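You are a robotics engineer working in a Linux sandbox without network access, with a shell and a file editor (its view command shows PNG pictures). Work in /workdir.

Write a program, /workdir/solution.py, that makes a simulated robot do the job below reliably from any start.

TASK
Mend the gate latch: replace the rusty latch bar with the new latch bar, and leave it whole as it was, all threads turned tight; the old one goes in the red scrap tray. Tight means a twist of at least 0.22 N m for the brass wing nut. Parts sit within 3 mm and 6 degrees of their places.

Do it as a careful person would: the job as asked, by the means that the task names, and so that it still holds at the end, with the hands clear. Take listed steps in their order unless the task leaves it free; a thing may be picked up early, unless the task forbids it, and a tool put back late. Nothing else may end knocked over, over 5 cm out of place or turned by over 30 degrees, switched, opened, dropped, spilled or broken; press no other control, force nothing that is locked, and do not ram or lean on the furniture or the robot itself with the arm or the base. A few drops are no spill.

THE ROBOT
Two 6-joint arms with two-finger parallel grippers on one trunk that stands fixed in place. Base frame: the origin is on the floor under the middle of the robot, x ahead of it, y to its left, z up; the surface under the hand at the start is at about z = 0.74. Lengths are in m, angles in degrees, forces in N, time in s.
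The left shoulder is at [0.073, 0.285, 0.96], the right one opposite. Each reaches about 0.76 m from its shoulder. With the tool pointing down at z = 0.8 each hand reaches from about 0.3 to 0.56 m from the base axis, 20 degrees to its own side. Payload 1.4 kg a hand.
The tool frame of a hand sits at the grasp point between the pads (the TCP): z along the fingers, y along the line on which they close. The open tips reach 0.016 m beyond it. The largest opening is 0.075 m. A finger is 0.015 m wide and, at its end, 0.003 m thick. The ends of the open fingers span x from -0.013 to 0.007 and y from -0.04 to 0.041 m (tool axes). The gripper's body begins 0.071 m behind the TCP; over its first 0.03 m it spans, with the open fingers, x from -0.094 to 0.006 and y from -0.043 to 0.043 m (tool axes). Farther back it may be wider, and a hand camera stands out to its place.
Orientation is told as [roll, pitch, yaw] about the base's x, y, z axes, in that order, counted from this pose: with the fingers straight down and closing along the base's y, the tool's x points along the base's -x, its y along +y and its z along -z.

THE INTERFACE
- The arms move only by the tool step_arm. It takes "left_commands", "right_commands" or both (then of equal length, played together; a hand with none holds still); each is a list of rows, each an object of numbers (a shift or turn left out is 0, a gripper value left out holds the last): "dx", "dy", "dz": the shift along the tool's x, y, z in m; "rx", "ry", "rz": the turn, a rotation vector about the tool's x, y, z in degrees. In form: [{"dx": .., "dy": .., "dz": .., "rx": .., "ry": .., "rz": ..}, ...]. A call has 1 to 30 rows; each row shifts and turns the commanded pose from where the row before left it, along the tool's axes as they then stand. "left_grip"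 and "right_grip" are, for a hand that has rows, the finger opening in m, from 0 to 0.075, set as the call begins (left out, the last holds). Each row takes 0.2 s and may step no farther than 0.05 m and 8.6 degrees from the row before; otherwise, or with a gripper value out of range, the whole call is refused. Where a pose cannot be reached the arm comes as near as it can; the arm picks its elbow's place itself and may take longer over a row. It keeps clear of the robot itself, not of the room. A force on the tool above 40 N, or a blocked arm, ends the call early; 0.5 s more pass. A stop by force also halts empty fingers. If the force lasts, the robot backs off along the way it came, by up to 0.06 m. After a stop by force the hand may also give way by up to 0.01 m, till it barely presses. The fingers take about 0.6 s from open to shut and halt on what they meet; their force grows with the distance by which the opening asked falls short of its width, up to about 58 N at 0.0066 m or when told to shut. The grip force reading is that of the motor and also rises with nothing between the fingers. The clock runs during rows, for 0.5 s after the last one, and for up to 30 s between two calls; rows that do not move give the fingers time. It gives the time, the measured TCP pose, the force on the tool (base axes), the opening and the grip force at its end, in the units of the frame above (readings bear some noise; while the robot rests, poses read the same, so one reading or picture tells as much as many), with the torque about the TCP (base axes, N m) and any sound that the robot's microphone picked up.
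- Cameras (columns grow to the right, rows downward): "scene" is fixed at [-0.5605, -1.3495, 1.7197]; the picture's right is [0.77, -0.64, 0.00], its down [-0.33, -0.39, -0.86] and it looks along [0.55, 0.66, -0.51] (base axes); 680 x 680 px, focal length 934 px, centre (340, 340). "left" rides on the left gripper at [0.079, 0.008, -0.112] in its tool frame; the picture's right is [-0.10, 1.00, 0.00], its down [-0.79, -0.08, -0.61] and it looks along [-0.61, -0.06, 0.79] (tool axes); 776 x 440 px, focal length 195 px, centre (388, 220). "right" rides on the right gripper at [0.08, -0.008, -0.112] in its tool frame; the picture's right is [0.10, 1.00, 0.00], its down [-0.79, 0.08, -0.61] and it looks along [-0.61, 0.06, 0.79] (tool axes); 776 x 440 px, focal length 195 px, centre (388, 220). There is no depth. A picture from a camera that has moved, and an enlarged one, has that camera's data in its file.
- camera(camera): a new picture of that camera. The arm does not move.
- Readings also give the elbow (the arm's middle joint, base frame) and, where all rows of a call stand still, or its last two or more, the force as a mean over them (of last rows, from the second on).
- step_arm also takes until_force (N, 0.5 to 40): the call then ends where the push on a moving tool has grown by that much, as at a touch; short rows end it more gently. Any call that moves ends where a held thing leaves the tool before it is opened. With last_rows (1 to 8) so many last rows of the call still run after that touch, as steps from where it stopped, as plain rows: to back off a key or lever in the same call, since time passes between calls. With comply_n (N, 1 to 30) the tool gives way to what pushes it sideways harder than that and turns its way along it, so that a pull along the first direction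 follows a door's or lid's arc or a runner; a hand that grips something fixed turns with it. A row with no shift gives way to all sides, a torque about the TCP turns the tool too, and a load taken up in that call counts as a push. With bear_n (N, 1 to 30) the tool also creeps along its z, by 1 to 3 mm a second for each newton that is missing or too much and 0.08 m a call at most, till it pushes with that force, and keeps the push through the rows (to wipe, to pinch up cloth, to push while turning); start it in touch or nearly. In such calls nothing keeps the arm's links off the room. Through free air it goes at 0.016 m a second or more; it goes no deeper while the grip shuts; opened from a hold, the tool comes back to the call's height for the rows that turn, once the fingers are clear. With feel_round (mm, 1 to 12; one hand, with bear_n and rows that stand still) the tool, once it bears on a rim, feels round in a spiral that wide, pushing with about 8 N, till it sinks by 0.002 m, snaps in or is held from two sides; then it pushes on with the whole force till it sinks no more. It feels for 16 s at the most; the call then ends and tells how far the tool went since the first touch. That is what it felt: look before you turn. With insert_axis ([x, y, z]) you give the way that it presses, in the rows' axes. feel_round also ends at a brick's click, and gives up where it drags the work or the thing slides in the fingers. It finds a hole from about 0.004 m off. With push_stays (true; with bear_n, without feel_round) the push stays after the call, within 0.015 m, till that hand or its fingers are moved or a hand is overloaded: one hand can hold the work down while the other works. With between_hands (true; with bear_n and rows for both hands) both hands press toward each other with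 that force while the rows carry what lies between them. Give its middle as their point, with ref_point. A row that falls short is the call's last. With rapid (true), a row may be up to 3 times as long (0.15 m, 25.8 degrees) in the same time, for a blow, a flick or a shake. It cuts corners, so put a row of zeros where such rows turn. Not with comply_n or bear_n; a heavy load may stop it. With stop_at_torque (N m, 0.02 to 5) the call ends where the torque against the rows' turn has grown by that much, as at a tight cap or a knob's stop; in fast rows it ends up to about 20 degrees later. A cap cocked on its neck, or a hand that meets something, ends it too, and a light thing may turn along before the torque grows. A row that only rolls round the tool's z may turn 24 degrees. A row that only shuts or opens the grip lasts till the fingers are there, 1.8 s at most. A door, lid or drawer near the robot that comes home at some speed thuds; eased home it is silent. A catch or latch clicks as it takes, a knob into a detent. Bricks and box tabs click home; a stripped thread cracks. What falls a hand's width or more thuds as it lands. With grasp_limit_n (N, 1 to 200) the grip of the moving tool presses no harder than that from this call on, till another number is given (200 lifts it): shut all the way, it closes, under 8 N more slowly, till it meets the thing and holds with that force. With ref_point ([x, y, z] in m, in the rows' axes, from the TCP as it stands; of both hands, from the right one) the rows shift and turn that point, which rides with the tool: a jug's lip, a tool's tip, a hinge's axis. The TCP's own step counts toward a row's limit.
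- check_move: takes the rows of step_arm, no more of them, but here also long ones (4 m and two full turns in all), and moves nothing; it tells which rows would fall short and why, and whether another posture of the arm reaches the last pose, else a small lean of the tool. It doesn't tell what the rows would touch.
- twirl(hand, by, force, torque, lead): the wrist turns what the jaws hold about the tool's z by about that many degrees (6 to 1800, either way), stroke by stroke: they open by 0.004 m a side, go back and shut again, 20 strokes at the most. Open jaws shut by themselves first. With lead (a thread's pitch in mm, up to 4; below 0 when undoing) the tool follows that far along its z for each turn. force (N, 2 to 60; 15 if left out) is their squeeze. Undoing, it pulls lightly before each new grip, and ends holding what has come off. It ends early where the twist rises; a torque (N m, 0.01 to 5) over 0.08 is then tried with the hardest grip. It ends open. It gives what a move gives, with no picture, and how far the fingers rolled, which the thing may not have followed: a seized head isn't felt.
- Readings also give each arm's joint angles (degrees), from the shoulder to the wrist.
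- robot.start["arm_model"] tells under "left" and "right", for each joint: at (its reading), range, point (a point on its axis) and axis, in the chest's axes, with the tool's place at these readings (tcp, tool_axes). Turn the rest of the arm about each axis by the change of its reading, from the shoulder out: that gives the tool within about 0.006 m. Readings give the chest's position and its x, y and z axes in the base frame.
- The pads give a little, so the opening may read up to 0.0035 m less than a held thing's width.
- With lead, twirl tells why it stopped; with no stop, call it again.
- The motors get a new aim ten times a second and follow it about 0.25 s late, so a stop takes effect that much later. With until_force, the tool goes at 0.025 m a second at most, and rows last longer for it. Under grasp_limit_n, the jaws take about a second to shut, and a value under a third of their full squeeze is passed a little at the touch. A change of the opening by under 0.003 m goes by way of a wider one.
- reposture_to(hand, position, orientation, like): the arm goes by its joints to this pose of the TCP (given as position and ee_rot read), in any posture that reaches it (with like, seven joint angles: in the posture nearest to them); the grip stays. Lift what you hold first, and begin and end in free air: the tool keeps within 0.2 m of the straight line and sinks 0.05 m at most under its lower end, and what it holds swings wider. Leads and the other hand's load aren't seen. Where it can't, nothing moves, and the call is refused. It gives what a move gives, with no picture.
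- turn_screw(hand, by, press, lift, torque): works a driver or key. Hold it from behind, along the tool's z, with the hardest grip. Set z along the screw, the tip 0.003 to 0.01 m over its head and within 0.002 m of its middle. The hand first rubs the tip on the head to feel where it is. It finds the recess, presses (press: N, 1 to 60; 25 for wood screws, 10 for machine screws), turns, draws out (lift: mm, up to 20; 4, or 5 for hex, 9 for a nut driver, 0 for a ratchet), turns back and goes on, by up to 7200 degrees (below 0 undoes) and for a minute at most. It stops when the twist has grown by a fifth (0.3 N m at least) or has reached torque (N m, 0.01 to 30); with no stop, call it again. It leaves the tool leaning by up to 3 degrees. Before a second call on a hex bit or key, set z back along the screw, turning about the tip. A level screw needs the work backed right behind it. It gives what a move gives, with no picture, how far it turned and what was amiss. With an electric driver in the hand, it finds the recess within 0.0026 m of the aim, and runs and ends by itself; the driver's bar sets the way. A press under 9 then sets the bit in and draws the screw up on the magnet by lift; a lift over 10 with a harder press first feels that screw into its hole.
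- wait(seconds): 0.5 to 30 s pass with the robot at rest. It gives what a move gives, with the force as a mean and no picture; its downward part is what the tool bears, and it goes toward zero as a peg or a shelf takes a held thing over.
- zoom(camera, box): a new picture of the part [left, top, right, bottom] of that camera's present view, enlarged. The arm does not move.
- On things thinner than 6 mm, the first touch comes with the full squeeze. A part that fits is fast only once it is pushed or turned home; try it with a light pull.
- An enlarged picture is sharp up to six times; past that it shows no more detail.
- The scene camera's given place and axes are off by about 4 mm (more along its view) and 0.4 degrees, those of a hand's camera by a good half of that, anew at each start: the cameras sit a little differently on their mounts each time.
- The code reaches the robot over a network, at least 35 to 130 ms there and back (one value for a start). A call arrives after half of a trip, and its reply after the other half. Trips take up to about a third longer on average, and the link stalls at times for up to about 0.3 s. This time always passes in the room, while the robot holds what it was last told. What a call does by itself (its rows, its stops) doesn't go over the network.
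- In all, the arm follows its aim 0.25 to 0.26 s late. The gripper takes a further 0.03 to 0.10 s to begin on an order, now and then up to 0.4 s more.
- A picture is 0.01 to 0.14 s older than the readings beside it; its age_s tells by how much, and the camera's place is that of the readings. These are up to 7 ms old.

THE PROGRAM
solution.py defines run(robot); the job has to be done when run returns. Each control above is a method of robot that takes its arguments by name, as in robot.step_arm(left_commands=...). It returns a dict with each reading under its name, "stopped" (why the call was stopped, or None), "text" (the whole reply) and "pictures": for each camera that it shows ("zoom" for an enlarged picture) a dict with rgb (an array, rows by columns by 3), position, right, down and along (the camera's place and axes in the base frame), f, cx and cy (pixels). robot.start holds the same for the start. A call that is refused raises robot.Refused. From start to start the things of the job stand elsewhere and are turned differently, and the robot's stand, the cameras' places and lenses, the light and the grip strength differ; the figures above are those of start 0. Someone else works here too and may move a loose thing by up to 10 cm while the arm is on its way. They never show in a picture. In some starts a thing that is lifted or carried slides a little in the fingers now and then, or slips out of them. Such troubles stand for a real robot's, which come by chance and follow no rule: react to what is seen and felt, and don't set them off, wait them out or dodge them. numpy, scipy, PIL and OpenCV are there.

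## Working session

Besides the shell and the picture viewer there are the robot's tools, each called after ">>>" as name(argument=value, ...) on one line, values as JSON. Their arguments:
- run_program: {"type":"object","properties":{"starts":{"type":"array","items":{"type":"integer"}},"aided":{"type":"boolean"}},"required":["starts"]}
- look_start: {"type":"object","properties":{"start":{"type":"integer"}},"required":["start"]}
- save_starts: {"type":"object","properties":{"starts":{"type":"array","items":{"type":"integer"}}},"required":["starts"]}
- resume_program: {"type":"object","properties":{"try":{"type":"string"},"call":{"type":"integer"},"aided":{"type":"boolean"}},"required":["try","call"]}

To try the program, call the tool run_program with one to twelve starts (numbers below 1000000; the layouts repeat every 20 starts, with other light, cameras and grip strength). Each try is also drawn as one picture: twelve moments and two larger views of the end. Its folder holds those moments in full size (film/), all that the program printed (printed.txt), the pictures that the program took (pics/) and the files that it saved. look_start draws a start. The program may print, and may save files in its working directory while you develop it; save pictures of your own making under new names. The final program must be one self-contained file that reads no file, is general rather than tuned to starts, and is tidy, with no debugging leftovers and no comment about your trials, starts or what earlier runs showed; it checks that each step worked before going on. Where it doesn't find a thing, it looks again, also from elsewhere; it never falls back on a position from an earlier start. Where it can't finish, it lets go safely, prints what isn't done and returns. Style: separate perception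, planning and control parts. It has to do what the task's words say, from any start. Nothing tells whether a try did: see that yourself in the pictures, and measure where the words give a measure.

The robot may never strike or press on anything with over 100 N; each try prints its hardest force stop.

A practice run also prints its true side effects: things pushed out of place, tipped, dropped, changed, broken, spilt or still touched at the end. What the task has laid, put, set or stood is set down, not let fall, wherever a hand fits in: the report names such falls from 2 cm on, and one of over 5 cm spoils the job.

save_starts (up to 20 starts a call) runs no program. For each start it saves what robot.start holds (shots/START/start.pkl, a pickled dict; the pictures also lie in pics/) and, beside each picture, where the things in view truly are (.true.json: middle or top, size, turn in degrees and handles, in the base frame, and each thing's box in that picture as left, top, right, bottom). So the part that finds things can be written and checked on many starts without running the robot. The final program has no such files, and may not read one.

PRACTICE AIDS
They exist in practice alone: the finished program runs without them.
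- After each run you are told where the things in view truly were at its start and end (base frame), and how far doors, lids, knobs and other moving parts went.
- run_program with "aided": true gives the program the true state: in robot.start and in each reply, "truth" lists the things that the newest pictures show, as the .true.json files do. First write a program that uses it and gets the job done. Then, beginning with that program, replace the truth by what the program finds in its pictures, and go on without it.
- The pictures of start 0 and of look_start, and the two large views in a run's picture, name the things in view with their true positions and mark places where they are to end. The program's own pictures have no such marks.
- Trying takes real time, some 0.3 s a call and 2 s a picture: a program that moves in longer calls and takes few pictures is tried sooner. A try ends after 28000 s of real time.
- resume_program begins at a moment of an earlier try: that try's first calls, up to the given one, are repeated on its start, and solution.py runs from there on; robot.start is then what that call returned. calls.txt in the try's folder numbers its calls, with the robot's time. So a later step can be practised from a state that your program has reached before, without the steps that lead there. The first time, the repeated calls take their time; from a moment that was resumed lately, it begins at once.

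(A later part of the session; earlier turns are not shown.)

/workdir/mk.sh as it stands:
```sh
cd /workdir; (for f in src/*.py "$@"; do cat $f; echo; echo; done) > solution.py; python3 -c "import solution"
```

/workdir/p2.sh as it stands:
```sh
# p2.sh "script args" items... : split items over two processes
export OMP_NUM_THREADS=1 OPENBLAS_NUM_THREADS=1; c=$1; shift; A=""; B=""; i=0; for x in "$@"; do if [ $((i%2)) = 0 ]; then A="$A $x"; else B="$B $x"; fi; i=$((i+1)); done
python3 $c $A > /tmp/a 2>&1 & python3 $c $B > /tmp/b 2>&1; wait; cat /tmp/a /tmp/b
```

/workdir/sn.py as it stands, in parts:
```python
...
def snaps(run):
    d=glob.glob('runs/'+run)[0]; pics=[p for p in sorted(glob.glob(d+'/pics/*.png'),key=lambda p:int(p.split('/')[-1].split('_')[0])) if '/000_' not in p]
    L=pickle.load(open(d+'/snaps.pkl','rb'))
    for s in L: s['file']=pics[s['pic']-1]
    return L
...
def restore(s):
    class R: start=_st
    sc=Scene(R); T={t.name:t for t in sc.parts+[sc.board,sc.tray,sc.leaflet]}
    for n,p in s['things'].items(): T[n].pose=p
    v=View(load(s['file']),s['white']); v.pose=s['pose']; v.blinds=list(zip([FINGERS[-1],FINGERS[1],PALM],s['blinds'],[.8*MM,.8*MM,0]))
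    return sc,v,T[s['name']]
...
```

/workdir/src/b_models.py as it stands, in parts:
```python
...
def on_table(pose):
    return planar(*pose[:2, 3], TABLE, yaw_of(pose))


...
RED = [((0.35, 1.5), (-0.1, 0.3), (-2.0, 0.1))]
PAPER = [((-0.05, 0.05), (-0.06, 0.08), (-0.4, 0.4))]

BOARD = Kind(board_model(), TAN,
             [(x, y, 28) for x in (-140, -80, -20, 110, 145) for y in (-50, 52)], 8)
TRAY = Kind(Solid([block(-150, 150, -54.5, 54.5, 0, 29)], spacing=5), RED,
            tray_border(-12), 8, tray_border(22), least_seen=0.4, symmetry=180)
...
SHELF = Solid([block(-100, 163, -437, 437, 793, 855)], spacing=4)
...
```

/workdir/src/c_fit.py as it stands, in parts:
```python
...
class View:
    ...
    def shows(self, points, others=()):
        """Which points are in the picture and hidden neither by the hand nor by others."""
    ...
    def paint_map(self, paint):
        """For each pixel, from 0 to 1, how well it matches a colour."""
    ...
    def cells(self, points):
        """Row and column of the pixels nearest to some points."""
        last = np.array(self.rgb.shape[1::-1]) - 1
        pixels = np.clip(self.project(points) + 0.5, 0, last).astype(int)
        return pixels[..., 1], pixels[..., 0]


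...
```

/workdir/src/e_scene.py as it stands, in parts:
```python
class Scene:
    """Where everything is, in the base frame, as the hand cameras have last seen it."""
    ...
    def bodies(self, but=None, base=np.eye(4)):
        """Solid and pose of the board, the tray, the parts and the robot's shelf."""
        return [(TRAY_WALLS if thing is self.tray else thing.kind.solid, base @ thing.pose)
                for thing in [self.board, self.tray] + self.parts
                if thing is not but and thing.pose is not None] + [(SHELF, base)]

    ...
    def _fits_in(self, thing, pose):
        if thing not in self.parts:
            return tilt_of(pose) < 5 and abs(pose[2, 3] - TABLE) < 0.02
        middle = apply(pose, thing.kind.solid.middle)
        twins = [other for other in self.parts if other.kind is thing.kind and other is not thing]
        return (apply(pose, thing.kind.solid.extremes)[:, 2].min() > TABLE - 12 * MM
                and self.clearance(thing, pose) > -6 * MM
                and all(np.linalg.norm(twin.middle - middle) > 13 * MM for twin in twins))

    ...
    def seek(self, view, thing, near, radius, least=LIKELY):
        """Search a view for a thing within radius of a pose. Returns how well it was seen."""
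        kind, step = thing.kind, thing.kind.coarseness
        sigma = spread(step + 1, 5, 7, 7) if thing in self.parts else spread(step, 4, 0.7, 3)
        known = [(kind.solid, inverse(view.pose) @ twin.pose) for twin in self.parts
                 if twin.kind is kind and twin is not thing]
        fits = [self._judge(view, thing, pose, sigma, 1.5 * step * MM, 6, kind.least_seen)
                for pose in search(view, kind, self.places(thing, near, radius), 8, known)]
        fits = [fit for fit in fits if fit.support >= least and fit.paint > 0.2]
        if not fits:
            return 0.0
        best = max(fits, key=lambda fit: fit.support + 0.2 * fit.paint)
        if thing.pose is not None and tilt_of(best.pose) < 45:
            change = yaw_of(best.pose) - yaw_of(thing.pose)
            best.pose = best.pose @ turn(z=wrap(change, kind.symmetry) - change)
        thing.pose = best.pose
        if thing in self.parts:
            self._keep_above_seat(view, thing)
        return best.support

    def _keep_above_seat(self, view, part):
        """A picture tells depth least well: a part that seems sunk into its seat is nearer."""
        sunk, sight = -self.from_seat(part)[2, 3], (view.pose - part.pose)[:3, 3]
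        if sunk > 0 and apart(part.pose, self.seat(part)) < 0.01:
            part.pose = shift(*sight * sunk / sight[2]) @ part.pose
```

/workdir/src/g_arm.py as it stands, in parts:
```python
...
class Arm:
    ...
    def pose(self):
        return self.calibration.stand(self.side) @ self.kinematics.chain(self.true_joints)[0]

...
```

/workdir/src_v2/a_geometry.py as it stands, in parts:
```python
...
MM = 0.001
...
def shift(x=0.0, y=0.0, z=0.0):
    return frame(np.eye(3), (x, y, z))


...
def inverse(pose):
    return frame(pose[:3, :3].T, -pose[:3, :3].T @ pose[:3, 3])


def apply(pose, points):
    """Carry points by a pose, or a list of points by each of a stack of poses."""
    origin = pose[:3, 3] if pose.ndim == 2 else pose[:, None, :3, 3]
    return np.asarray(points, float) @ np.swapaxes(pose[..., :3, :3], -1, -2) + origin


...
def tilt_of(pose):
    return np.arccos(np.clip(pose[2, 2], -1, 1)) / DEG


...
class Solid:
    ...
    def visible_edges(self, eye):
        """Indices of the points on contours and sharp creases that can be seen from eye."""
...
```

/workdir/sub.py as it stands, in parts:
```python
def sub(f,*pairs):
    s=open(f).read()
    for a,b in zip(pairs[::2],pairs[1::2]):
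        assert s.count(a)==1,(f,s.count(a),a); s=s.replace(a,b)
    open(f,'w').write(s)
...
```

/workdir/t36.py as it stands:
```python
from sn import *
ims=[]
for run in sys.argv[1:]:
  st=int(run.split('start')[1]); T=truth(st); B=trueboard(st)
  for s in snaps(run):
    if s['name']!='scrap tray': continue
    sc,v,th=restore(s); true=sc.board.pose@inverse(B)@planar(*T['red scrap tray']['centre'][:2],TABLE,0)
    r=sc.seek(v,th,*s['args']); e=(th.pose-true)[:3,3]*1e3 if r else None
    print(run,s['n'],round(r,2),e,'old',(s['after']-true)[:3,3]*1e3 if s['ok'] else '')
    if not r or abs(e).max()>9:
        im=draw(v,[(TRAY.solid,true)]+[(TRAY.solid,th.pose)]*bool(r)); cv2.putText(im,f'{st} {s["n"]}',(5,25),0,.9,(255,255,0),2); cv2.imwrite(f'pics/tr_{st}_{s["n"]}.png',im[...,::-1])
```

View /workdir/pics/m.png

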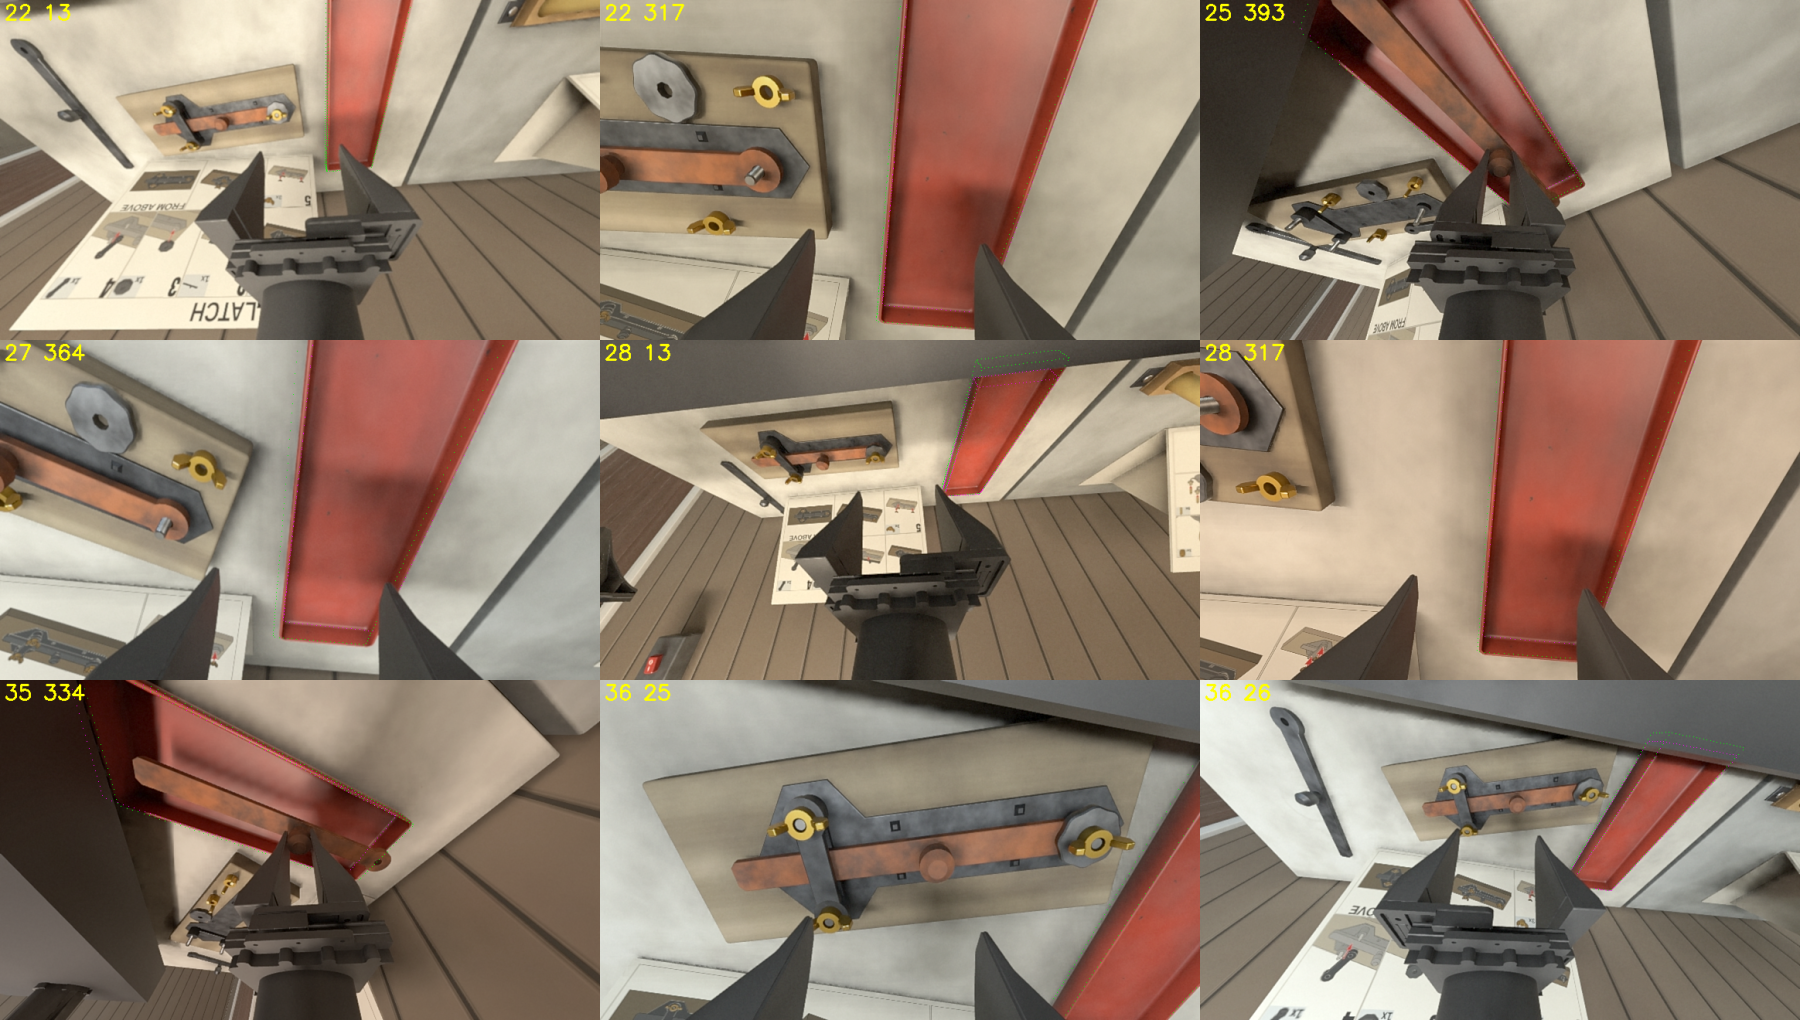

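```bash
cd /workdir; python3 - <<'E'
from sub import *
sub('src/e_scene.py','''            self._keep_above_seat(view, thing)
        return best.support
''','''            self._keep_above_seat(view, thing)
        if thing is self.tray:
            self._slide_tray(view)
        return best.support

    def _slide_tray(self, view):
        """Edges tell the tray's ends poorly: slide it lengthwise till it covers what is red."""
        to_camera = inverse(view.pose)
        rim = np.dstack(np.meshgrid(np.arange(-200, 201), np.arange(-40, 41, 5), 29)) * MM
        points = apply(to_camera @ self.tray.pose, rim.reshape(-1, 3))
        red, lit = (view.paint_map(paint)[view.cells(points)] for paint in (RED, WELL_LIT))
        votes = (red - (1 - red) * lit) * view.shows(points, self.bodies(self.tray, to_camera))
        cover = np.convolve(votes.reshape(rim.shape[:2]).mean(axis=0), np.ones(301), "valid")
        slides = np.arange(-50, 51)[cover > cover.max() - 0.5]
        self.tray.pose = self.tray.pose @ shift(slides.mean() * MM)
''')
sub('src/b_models.py','''(-0.4, 0.4))]
''','''(-0.4, 0.4))]
WELL_LIT = [((-3, 3), (-3, 3), (-1.3, 3))]
''')
E
sh mk.sh; rm -f pics/tr_*; sh p2.sh t36.py $(ls runs|grep ^010); python3 -c "
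from sn import *
s=[s for s in snaps('010_start22') if s['name']=='scrap tray'][0]; sc,v,th=restore(s)
J=Scene._judge
def j(*a):
    f=J(*a); print(f.support,f.count,len(TRAY.solid.visible_edges(inverse(inverse(v.pose)@f.pose)[:3,3])),f.paint,f.pose[:3,3]*1e3,tilt_of(f.pose)); return f
Scene._judge=j; sc.seek(v,th,*s['args'])"
```

```text
010_start22 13 0.0 None old [-19.3   2.4  -1.8]
010_start22 317 0.99 [ 4.1  4.7 -1.8] old [-21.3   4.6  -1.6]
010_start22 330 0.96 [0.1 2.9 1.4] old [0.5 2.9 1.4]
010_start25 13 0.97 [ 2.4  4.  -3.8] old [ 4.6  4.9 -5.2]
010_start25 379 0.99 [ 4.2  5.5 -0.4] old [ 5.4  5.5 -0.4]
010_start25 393 0.92 [1.  4.3 2.9] old [6.1 3.4 1.2]
010_start28 13 0.77 [12.7  7.4 -7.4] old [21.4  8.1 -8.5]
010_start28 25 0.97 [0.4 5.4 2. ] old [1.5 5.5 2. ]
010_start28 317 0.99 [3.5 4.6 0.9] old [4.7 4.7 0.8]
010_start28 329 0.92 [0.2 3.4 5.1] old [0.8 3.4 5.1]
010_start30 13 0.98 [ 5.4  5.4 -8.2] old [ 6.8  6.6 -9.7]
010_start34 13 0.99 [ 2.7  2.9 -2.8] old [ 3.7  3.3 -3.5]
010_start34 315 0.97 [ 1.5  3.  -2.7] old [ 2.6  3.1 -2.7]
010_start34 329 0.9 [1.3 1.9 3.1] old [-0.1  1.8  2.3]
010_start36 13 0.85 [31.5  2.7 -6.2] old 
010_start36 25 0.0 None old 
010_start36 26 1.0 [ 9.3 11.2 -9.2] old [ 31.1  12.8 -11.5]
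010_start23 13 0.98 [ 1.4  3.7 -3.1] old [ 2.7  4.5 -4.3]
010_start23 393 0.97 [ 2.4  4.  -3.6] old [ 3.5  4.1 -3.7]
010_start23 407 0.92 [-0.2  1.1 -1.8] old [ 3.8  0.6 -3.7]
010_start27 16 0.95 [ 4.1  3.7 -4.1] old [ 6.   4.5 -5.6]
010_start27 364 0.98 [ 8.7  9.7 -3.7] old [-22.7  10.   -3.8]
010_start27 379 0.92 [ 2.8  1.7 -2.8] old [ 1.5  1.8 -2.8]
010_start29 20 0.88 [30.8  3.  -4.9] old [30.7  3.8 -6.4]
010_start29 32 0.97 [-1.1  3.   6. ] old [-0.6  3.   6. ]
010_start35 13 0.95 [ 1.4  3.  -3.6] old [ 2.8  3.9 -5.1]
010_start35 320 0.97 [ 2.7  2.9 -3.8] old [ 3.7  2.9 -3.9]
010_start35 334 0.84 [ 4.2 -2.8 -8.3] old [ 13.8  -8.1 -48.9]
010_start35 359 0.97 [ 2.3  2.9 -4.4] old [ 3.3  2.9 -4.4]
010_start39 13 0.94 [ 1.5  2.9 -3. ] old [ 2.5  3.6 -4.1]
010_start39 323 0.97 [ 3.   4.9 -4. ] old [ 4.1  4.9 -4. ]
010_start39 337 0.89 [-0.5  4.  -1.4] old [-0.9  3.9 -1.1]
0.0 186 236 1.0 [345.7 121.6 738.5] 5.108517567436982
0.0 186 236 1.0 [345.6 121.6 738.5] 5.101736858487583
0.0 178 236 1.0 [326.3 121.7 739. ] 5.25713813550657
0.0 186 236 1.0 [345.7 121.6 738.5] 5.108147894913161
0.0 186 236 1.0 [345.6 121.6 738.5] 5.1032677696875846
0.0 178 236 1.0 [326.3 121.7 739. ] 5.254903246664493
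0.0 178 236 1.0 [326.3 121.7 739. ] 5.262185903436631
0.0 158 236 1.0 [276.8 122.4 739.6] 5.0030149077876755
```

```bash
cd /workdir; python3 - <<'E'
from sub import *
sub('src/e_scene.py','''        to_camera = inverse(view.pose)
        rim = np.dstack''','''        to_camera, pose = inverse(view.pose), on_table(self.tray.pose)
        covers = self.bodies(self.tray, to_camera) + [(SHELF, to_camera @ shift(8 * MM))]
        rim = np.dstack''','apply(to_camera @ self.tray.pose, rim','apply(to_camera @ pose, rim','view.shows(points, self.bodies(self.tray, to_camera))','view.shows(points, covers)',
'self.tray.pose = self.tray.pose @ shift(slides','self.tray.pose = pose @ shift(slides','return tilt_of(pose) < 5 and abs','return tilt_of(pose) < 7 and abs')
E
sh mk.sh; sh p2.sh t36.py 010_start22 010_start28 010_start29 010_start36 010_start35 010_start25; time TO=100 sh par.sh mock.py
```

```text
010_start22 13 0.98 [-2.8  2.1  0. ] old [-19.3   2.4  -1.8]
010_start22 317 0.99 [1.1 4.7 0. ] old [-21.3   4.6  -1.6]
010_start22 330 0.96 [2.6 2.9 0. ] old [0.5 2.9 1.4]
010_start29 20 0.88 [2.3 2.6 0. ] old [30.7  3.8 -6.4]
010_start29 32 0.97 [5.9 3.  0. ] old [-0.6  3.   6. ]
010_start35 13 0.95 [-1.6  2.9  0. ] old [ 2.8  3.9 -5.1]
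010_start35 320 0.97 [-1.8  2.8  0. ] old [ 3.7  2.9 -3.9]
010_start35 334 0.84 [-3.3 -3.   0. ] old [ 13.8  -8.1 -48.9]
010_start35 359 0.97 [-2.2  2.8  0. ] old [ 3.3  2.9 -4.4]
010_start28 13 0.77 [-0.8  7.2  0. ] old [21.4  8.1 -8.5]
010_start28 25 0.97 [1.9 5.4 0. ] old [1.5 5.5 2. ]
010_start28 317 0.99 [3.5 4.6 0. ] old [4.7 4.7 0.8]
010_start28 329 0.92 [-3.8  3.4  0. ] old [0.8 3.4 5.1]
010_start36 13 0.85 [-1.   3.6  0. ] old 
010_start36 25 0.0 None old 
010_start36 26 1.0 [-1.2 11.7  0. ] old [ 31.1  12.8 -11.5]
010_start25 13 0.97 [-2.6  4.   0. ] old [ 4.6  4.9 -5.2]
010_start25 379 0.99 [3.2 5.5 0. ] old [ 5.4  5.5 -0.4]
010_start25 393 0.92 [5.5 4.2 0. ] old [6.1 3.4 1.2]
0 OK 1113s p172 cpu12 (0.85, 8) [] {}
1 OK 1116s p172 cpu13 (0.8, 5) [] {}
2 OK 1113s p172 cpu13 (0.85, 330) [] {}
3 OK 1249s p198 cpu15 (0.7, 548) [] {}
4 OK 1118s p172 cpu14 (1,) [] {}
5 OK 1221s p198 cpu13 (0.73, 579) [] {}
6 OK 1120s p172 cpu13 (1,) [] {}
7 OK 1114s p172 cpu12 (0.76, 175) [] {}
8 OK 1108s p172 cpu13 (0.55, 4) [] {}
9 OK 1234s p199 cpu12 (0.43, 566) [] {}
10 OK 1243s p198 cpu16 (0.12, 250) [] {}
11 OK 1117s p172 cpu14 (0.98, 799) [] {}
12 OK 1227s p199 cpu14 (0.24, 564) [] {}
13 OK 1118s p172 cpu14 (0.82, 669) [] {}
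14 OK 1134s p172 cpu14 (0.24, 3) [] {}
15 OK 1116s p172 cpu13 (0.65, 823) [] {}
16 OK 1229s p199 cpu12 (0.58, 566) [] {}
17 OK 1107s p172 cpu12 (0.69, 516) [] {}
18 OK 1110s p172 cpu11 (0.96, 15) [] {}
19 OK 1121s p172 cpu12 (0.5, 4) [] {}
real	2m12.380s
user	4m16.144s
sys	0m0.462s
```

```bash
cd /workdir; rm -rf src_v3; cp -r src src_v3; sh mk.sh dev.py
```

```text
(no output)
```

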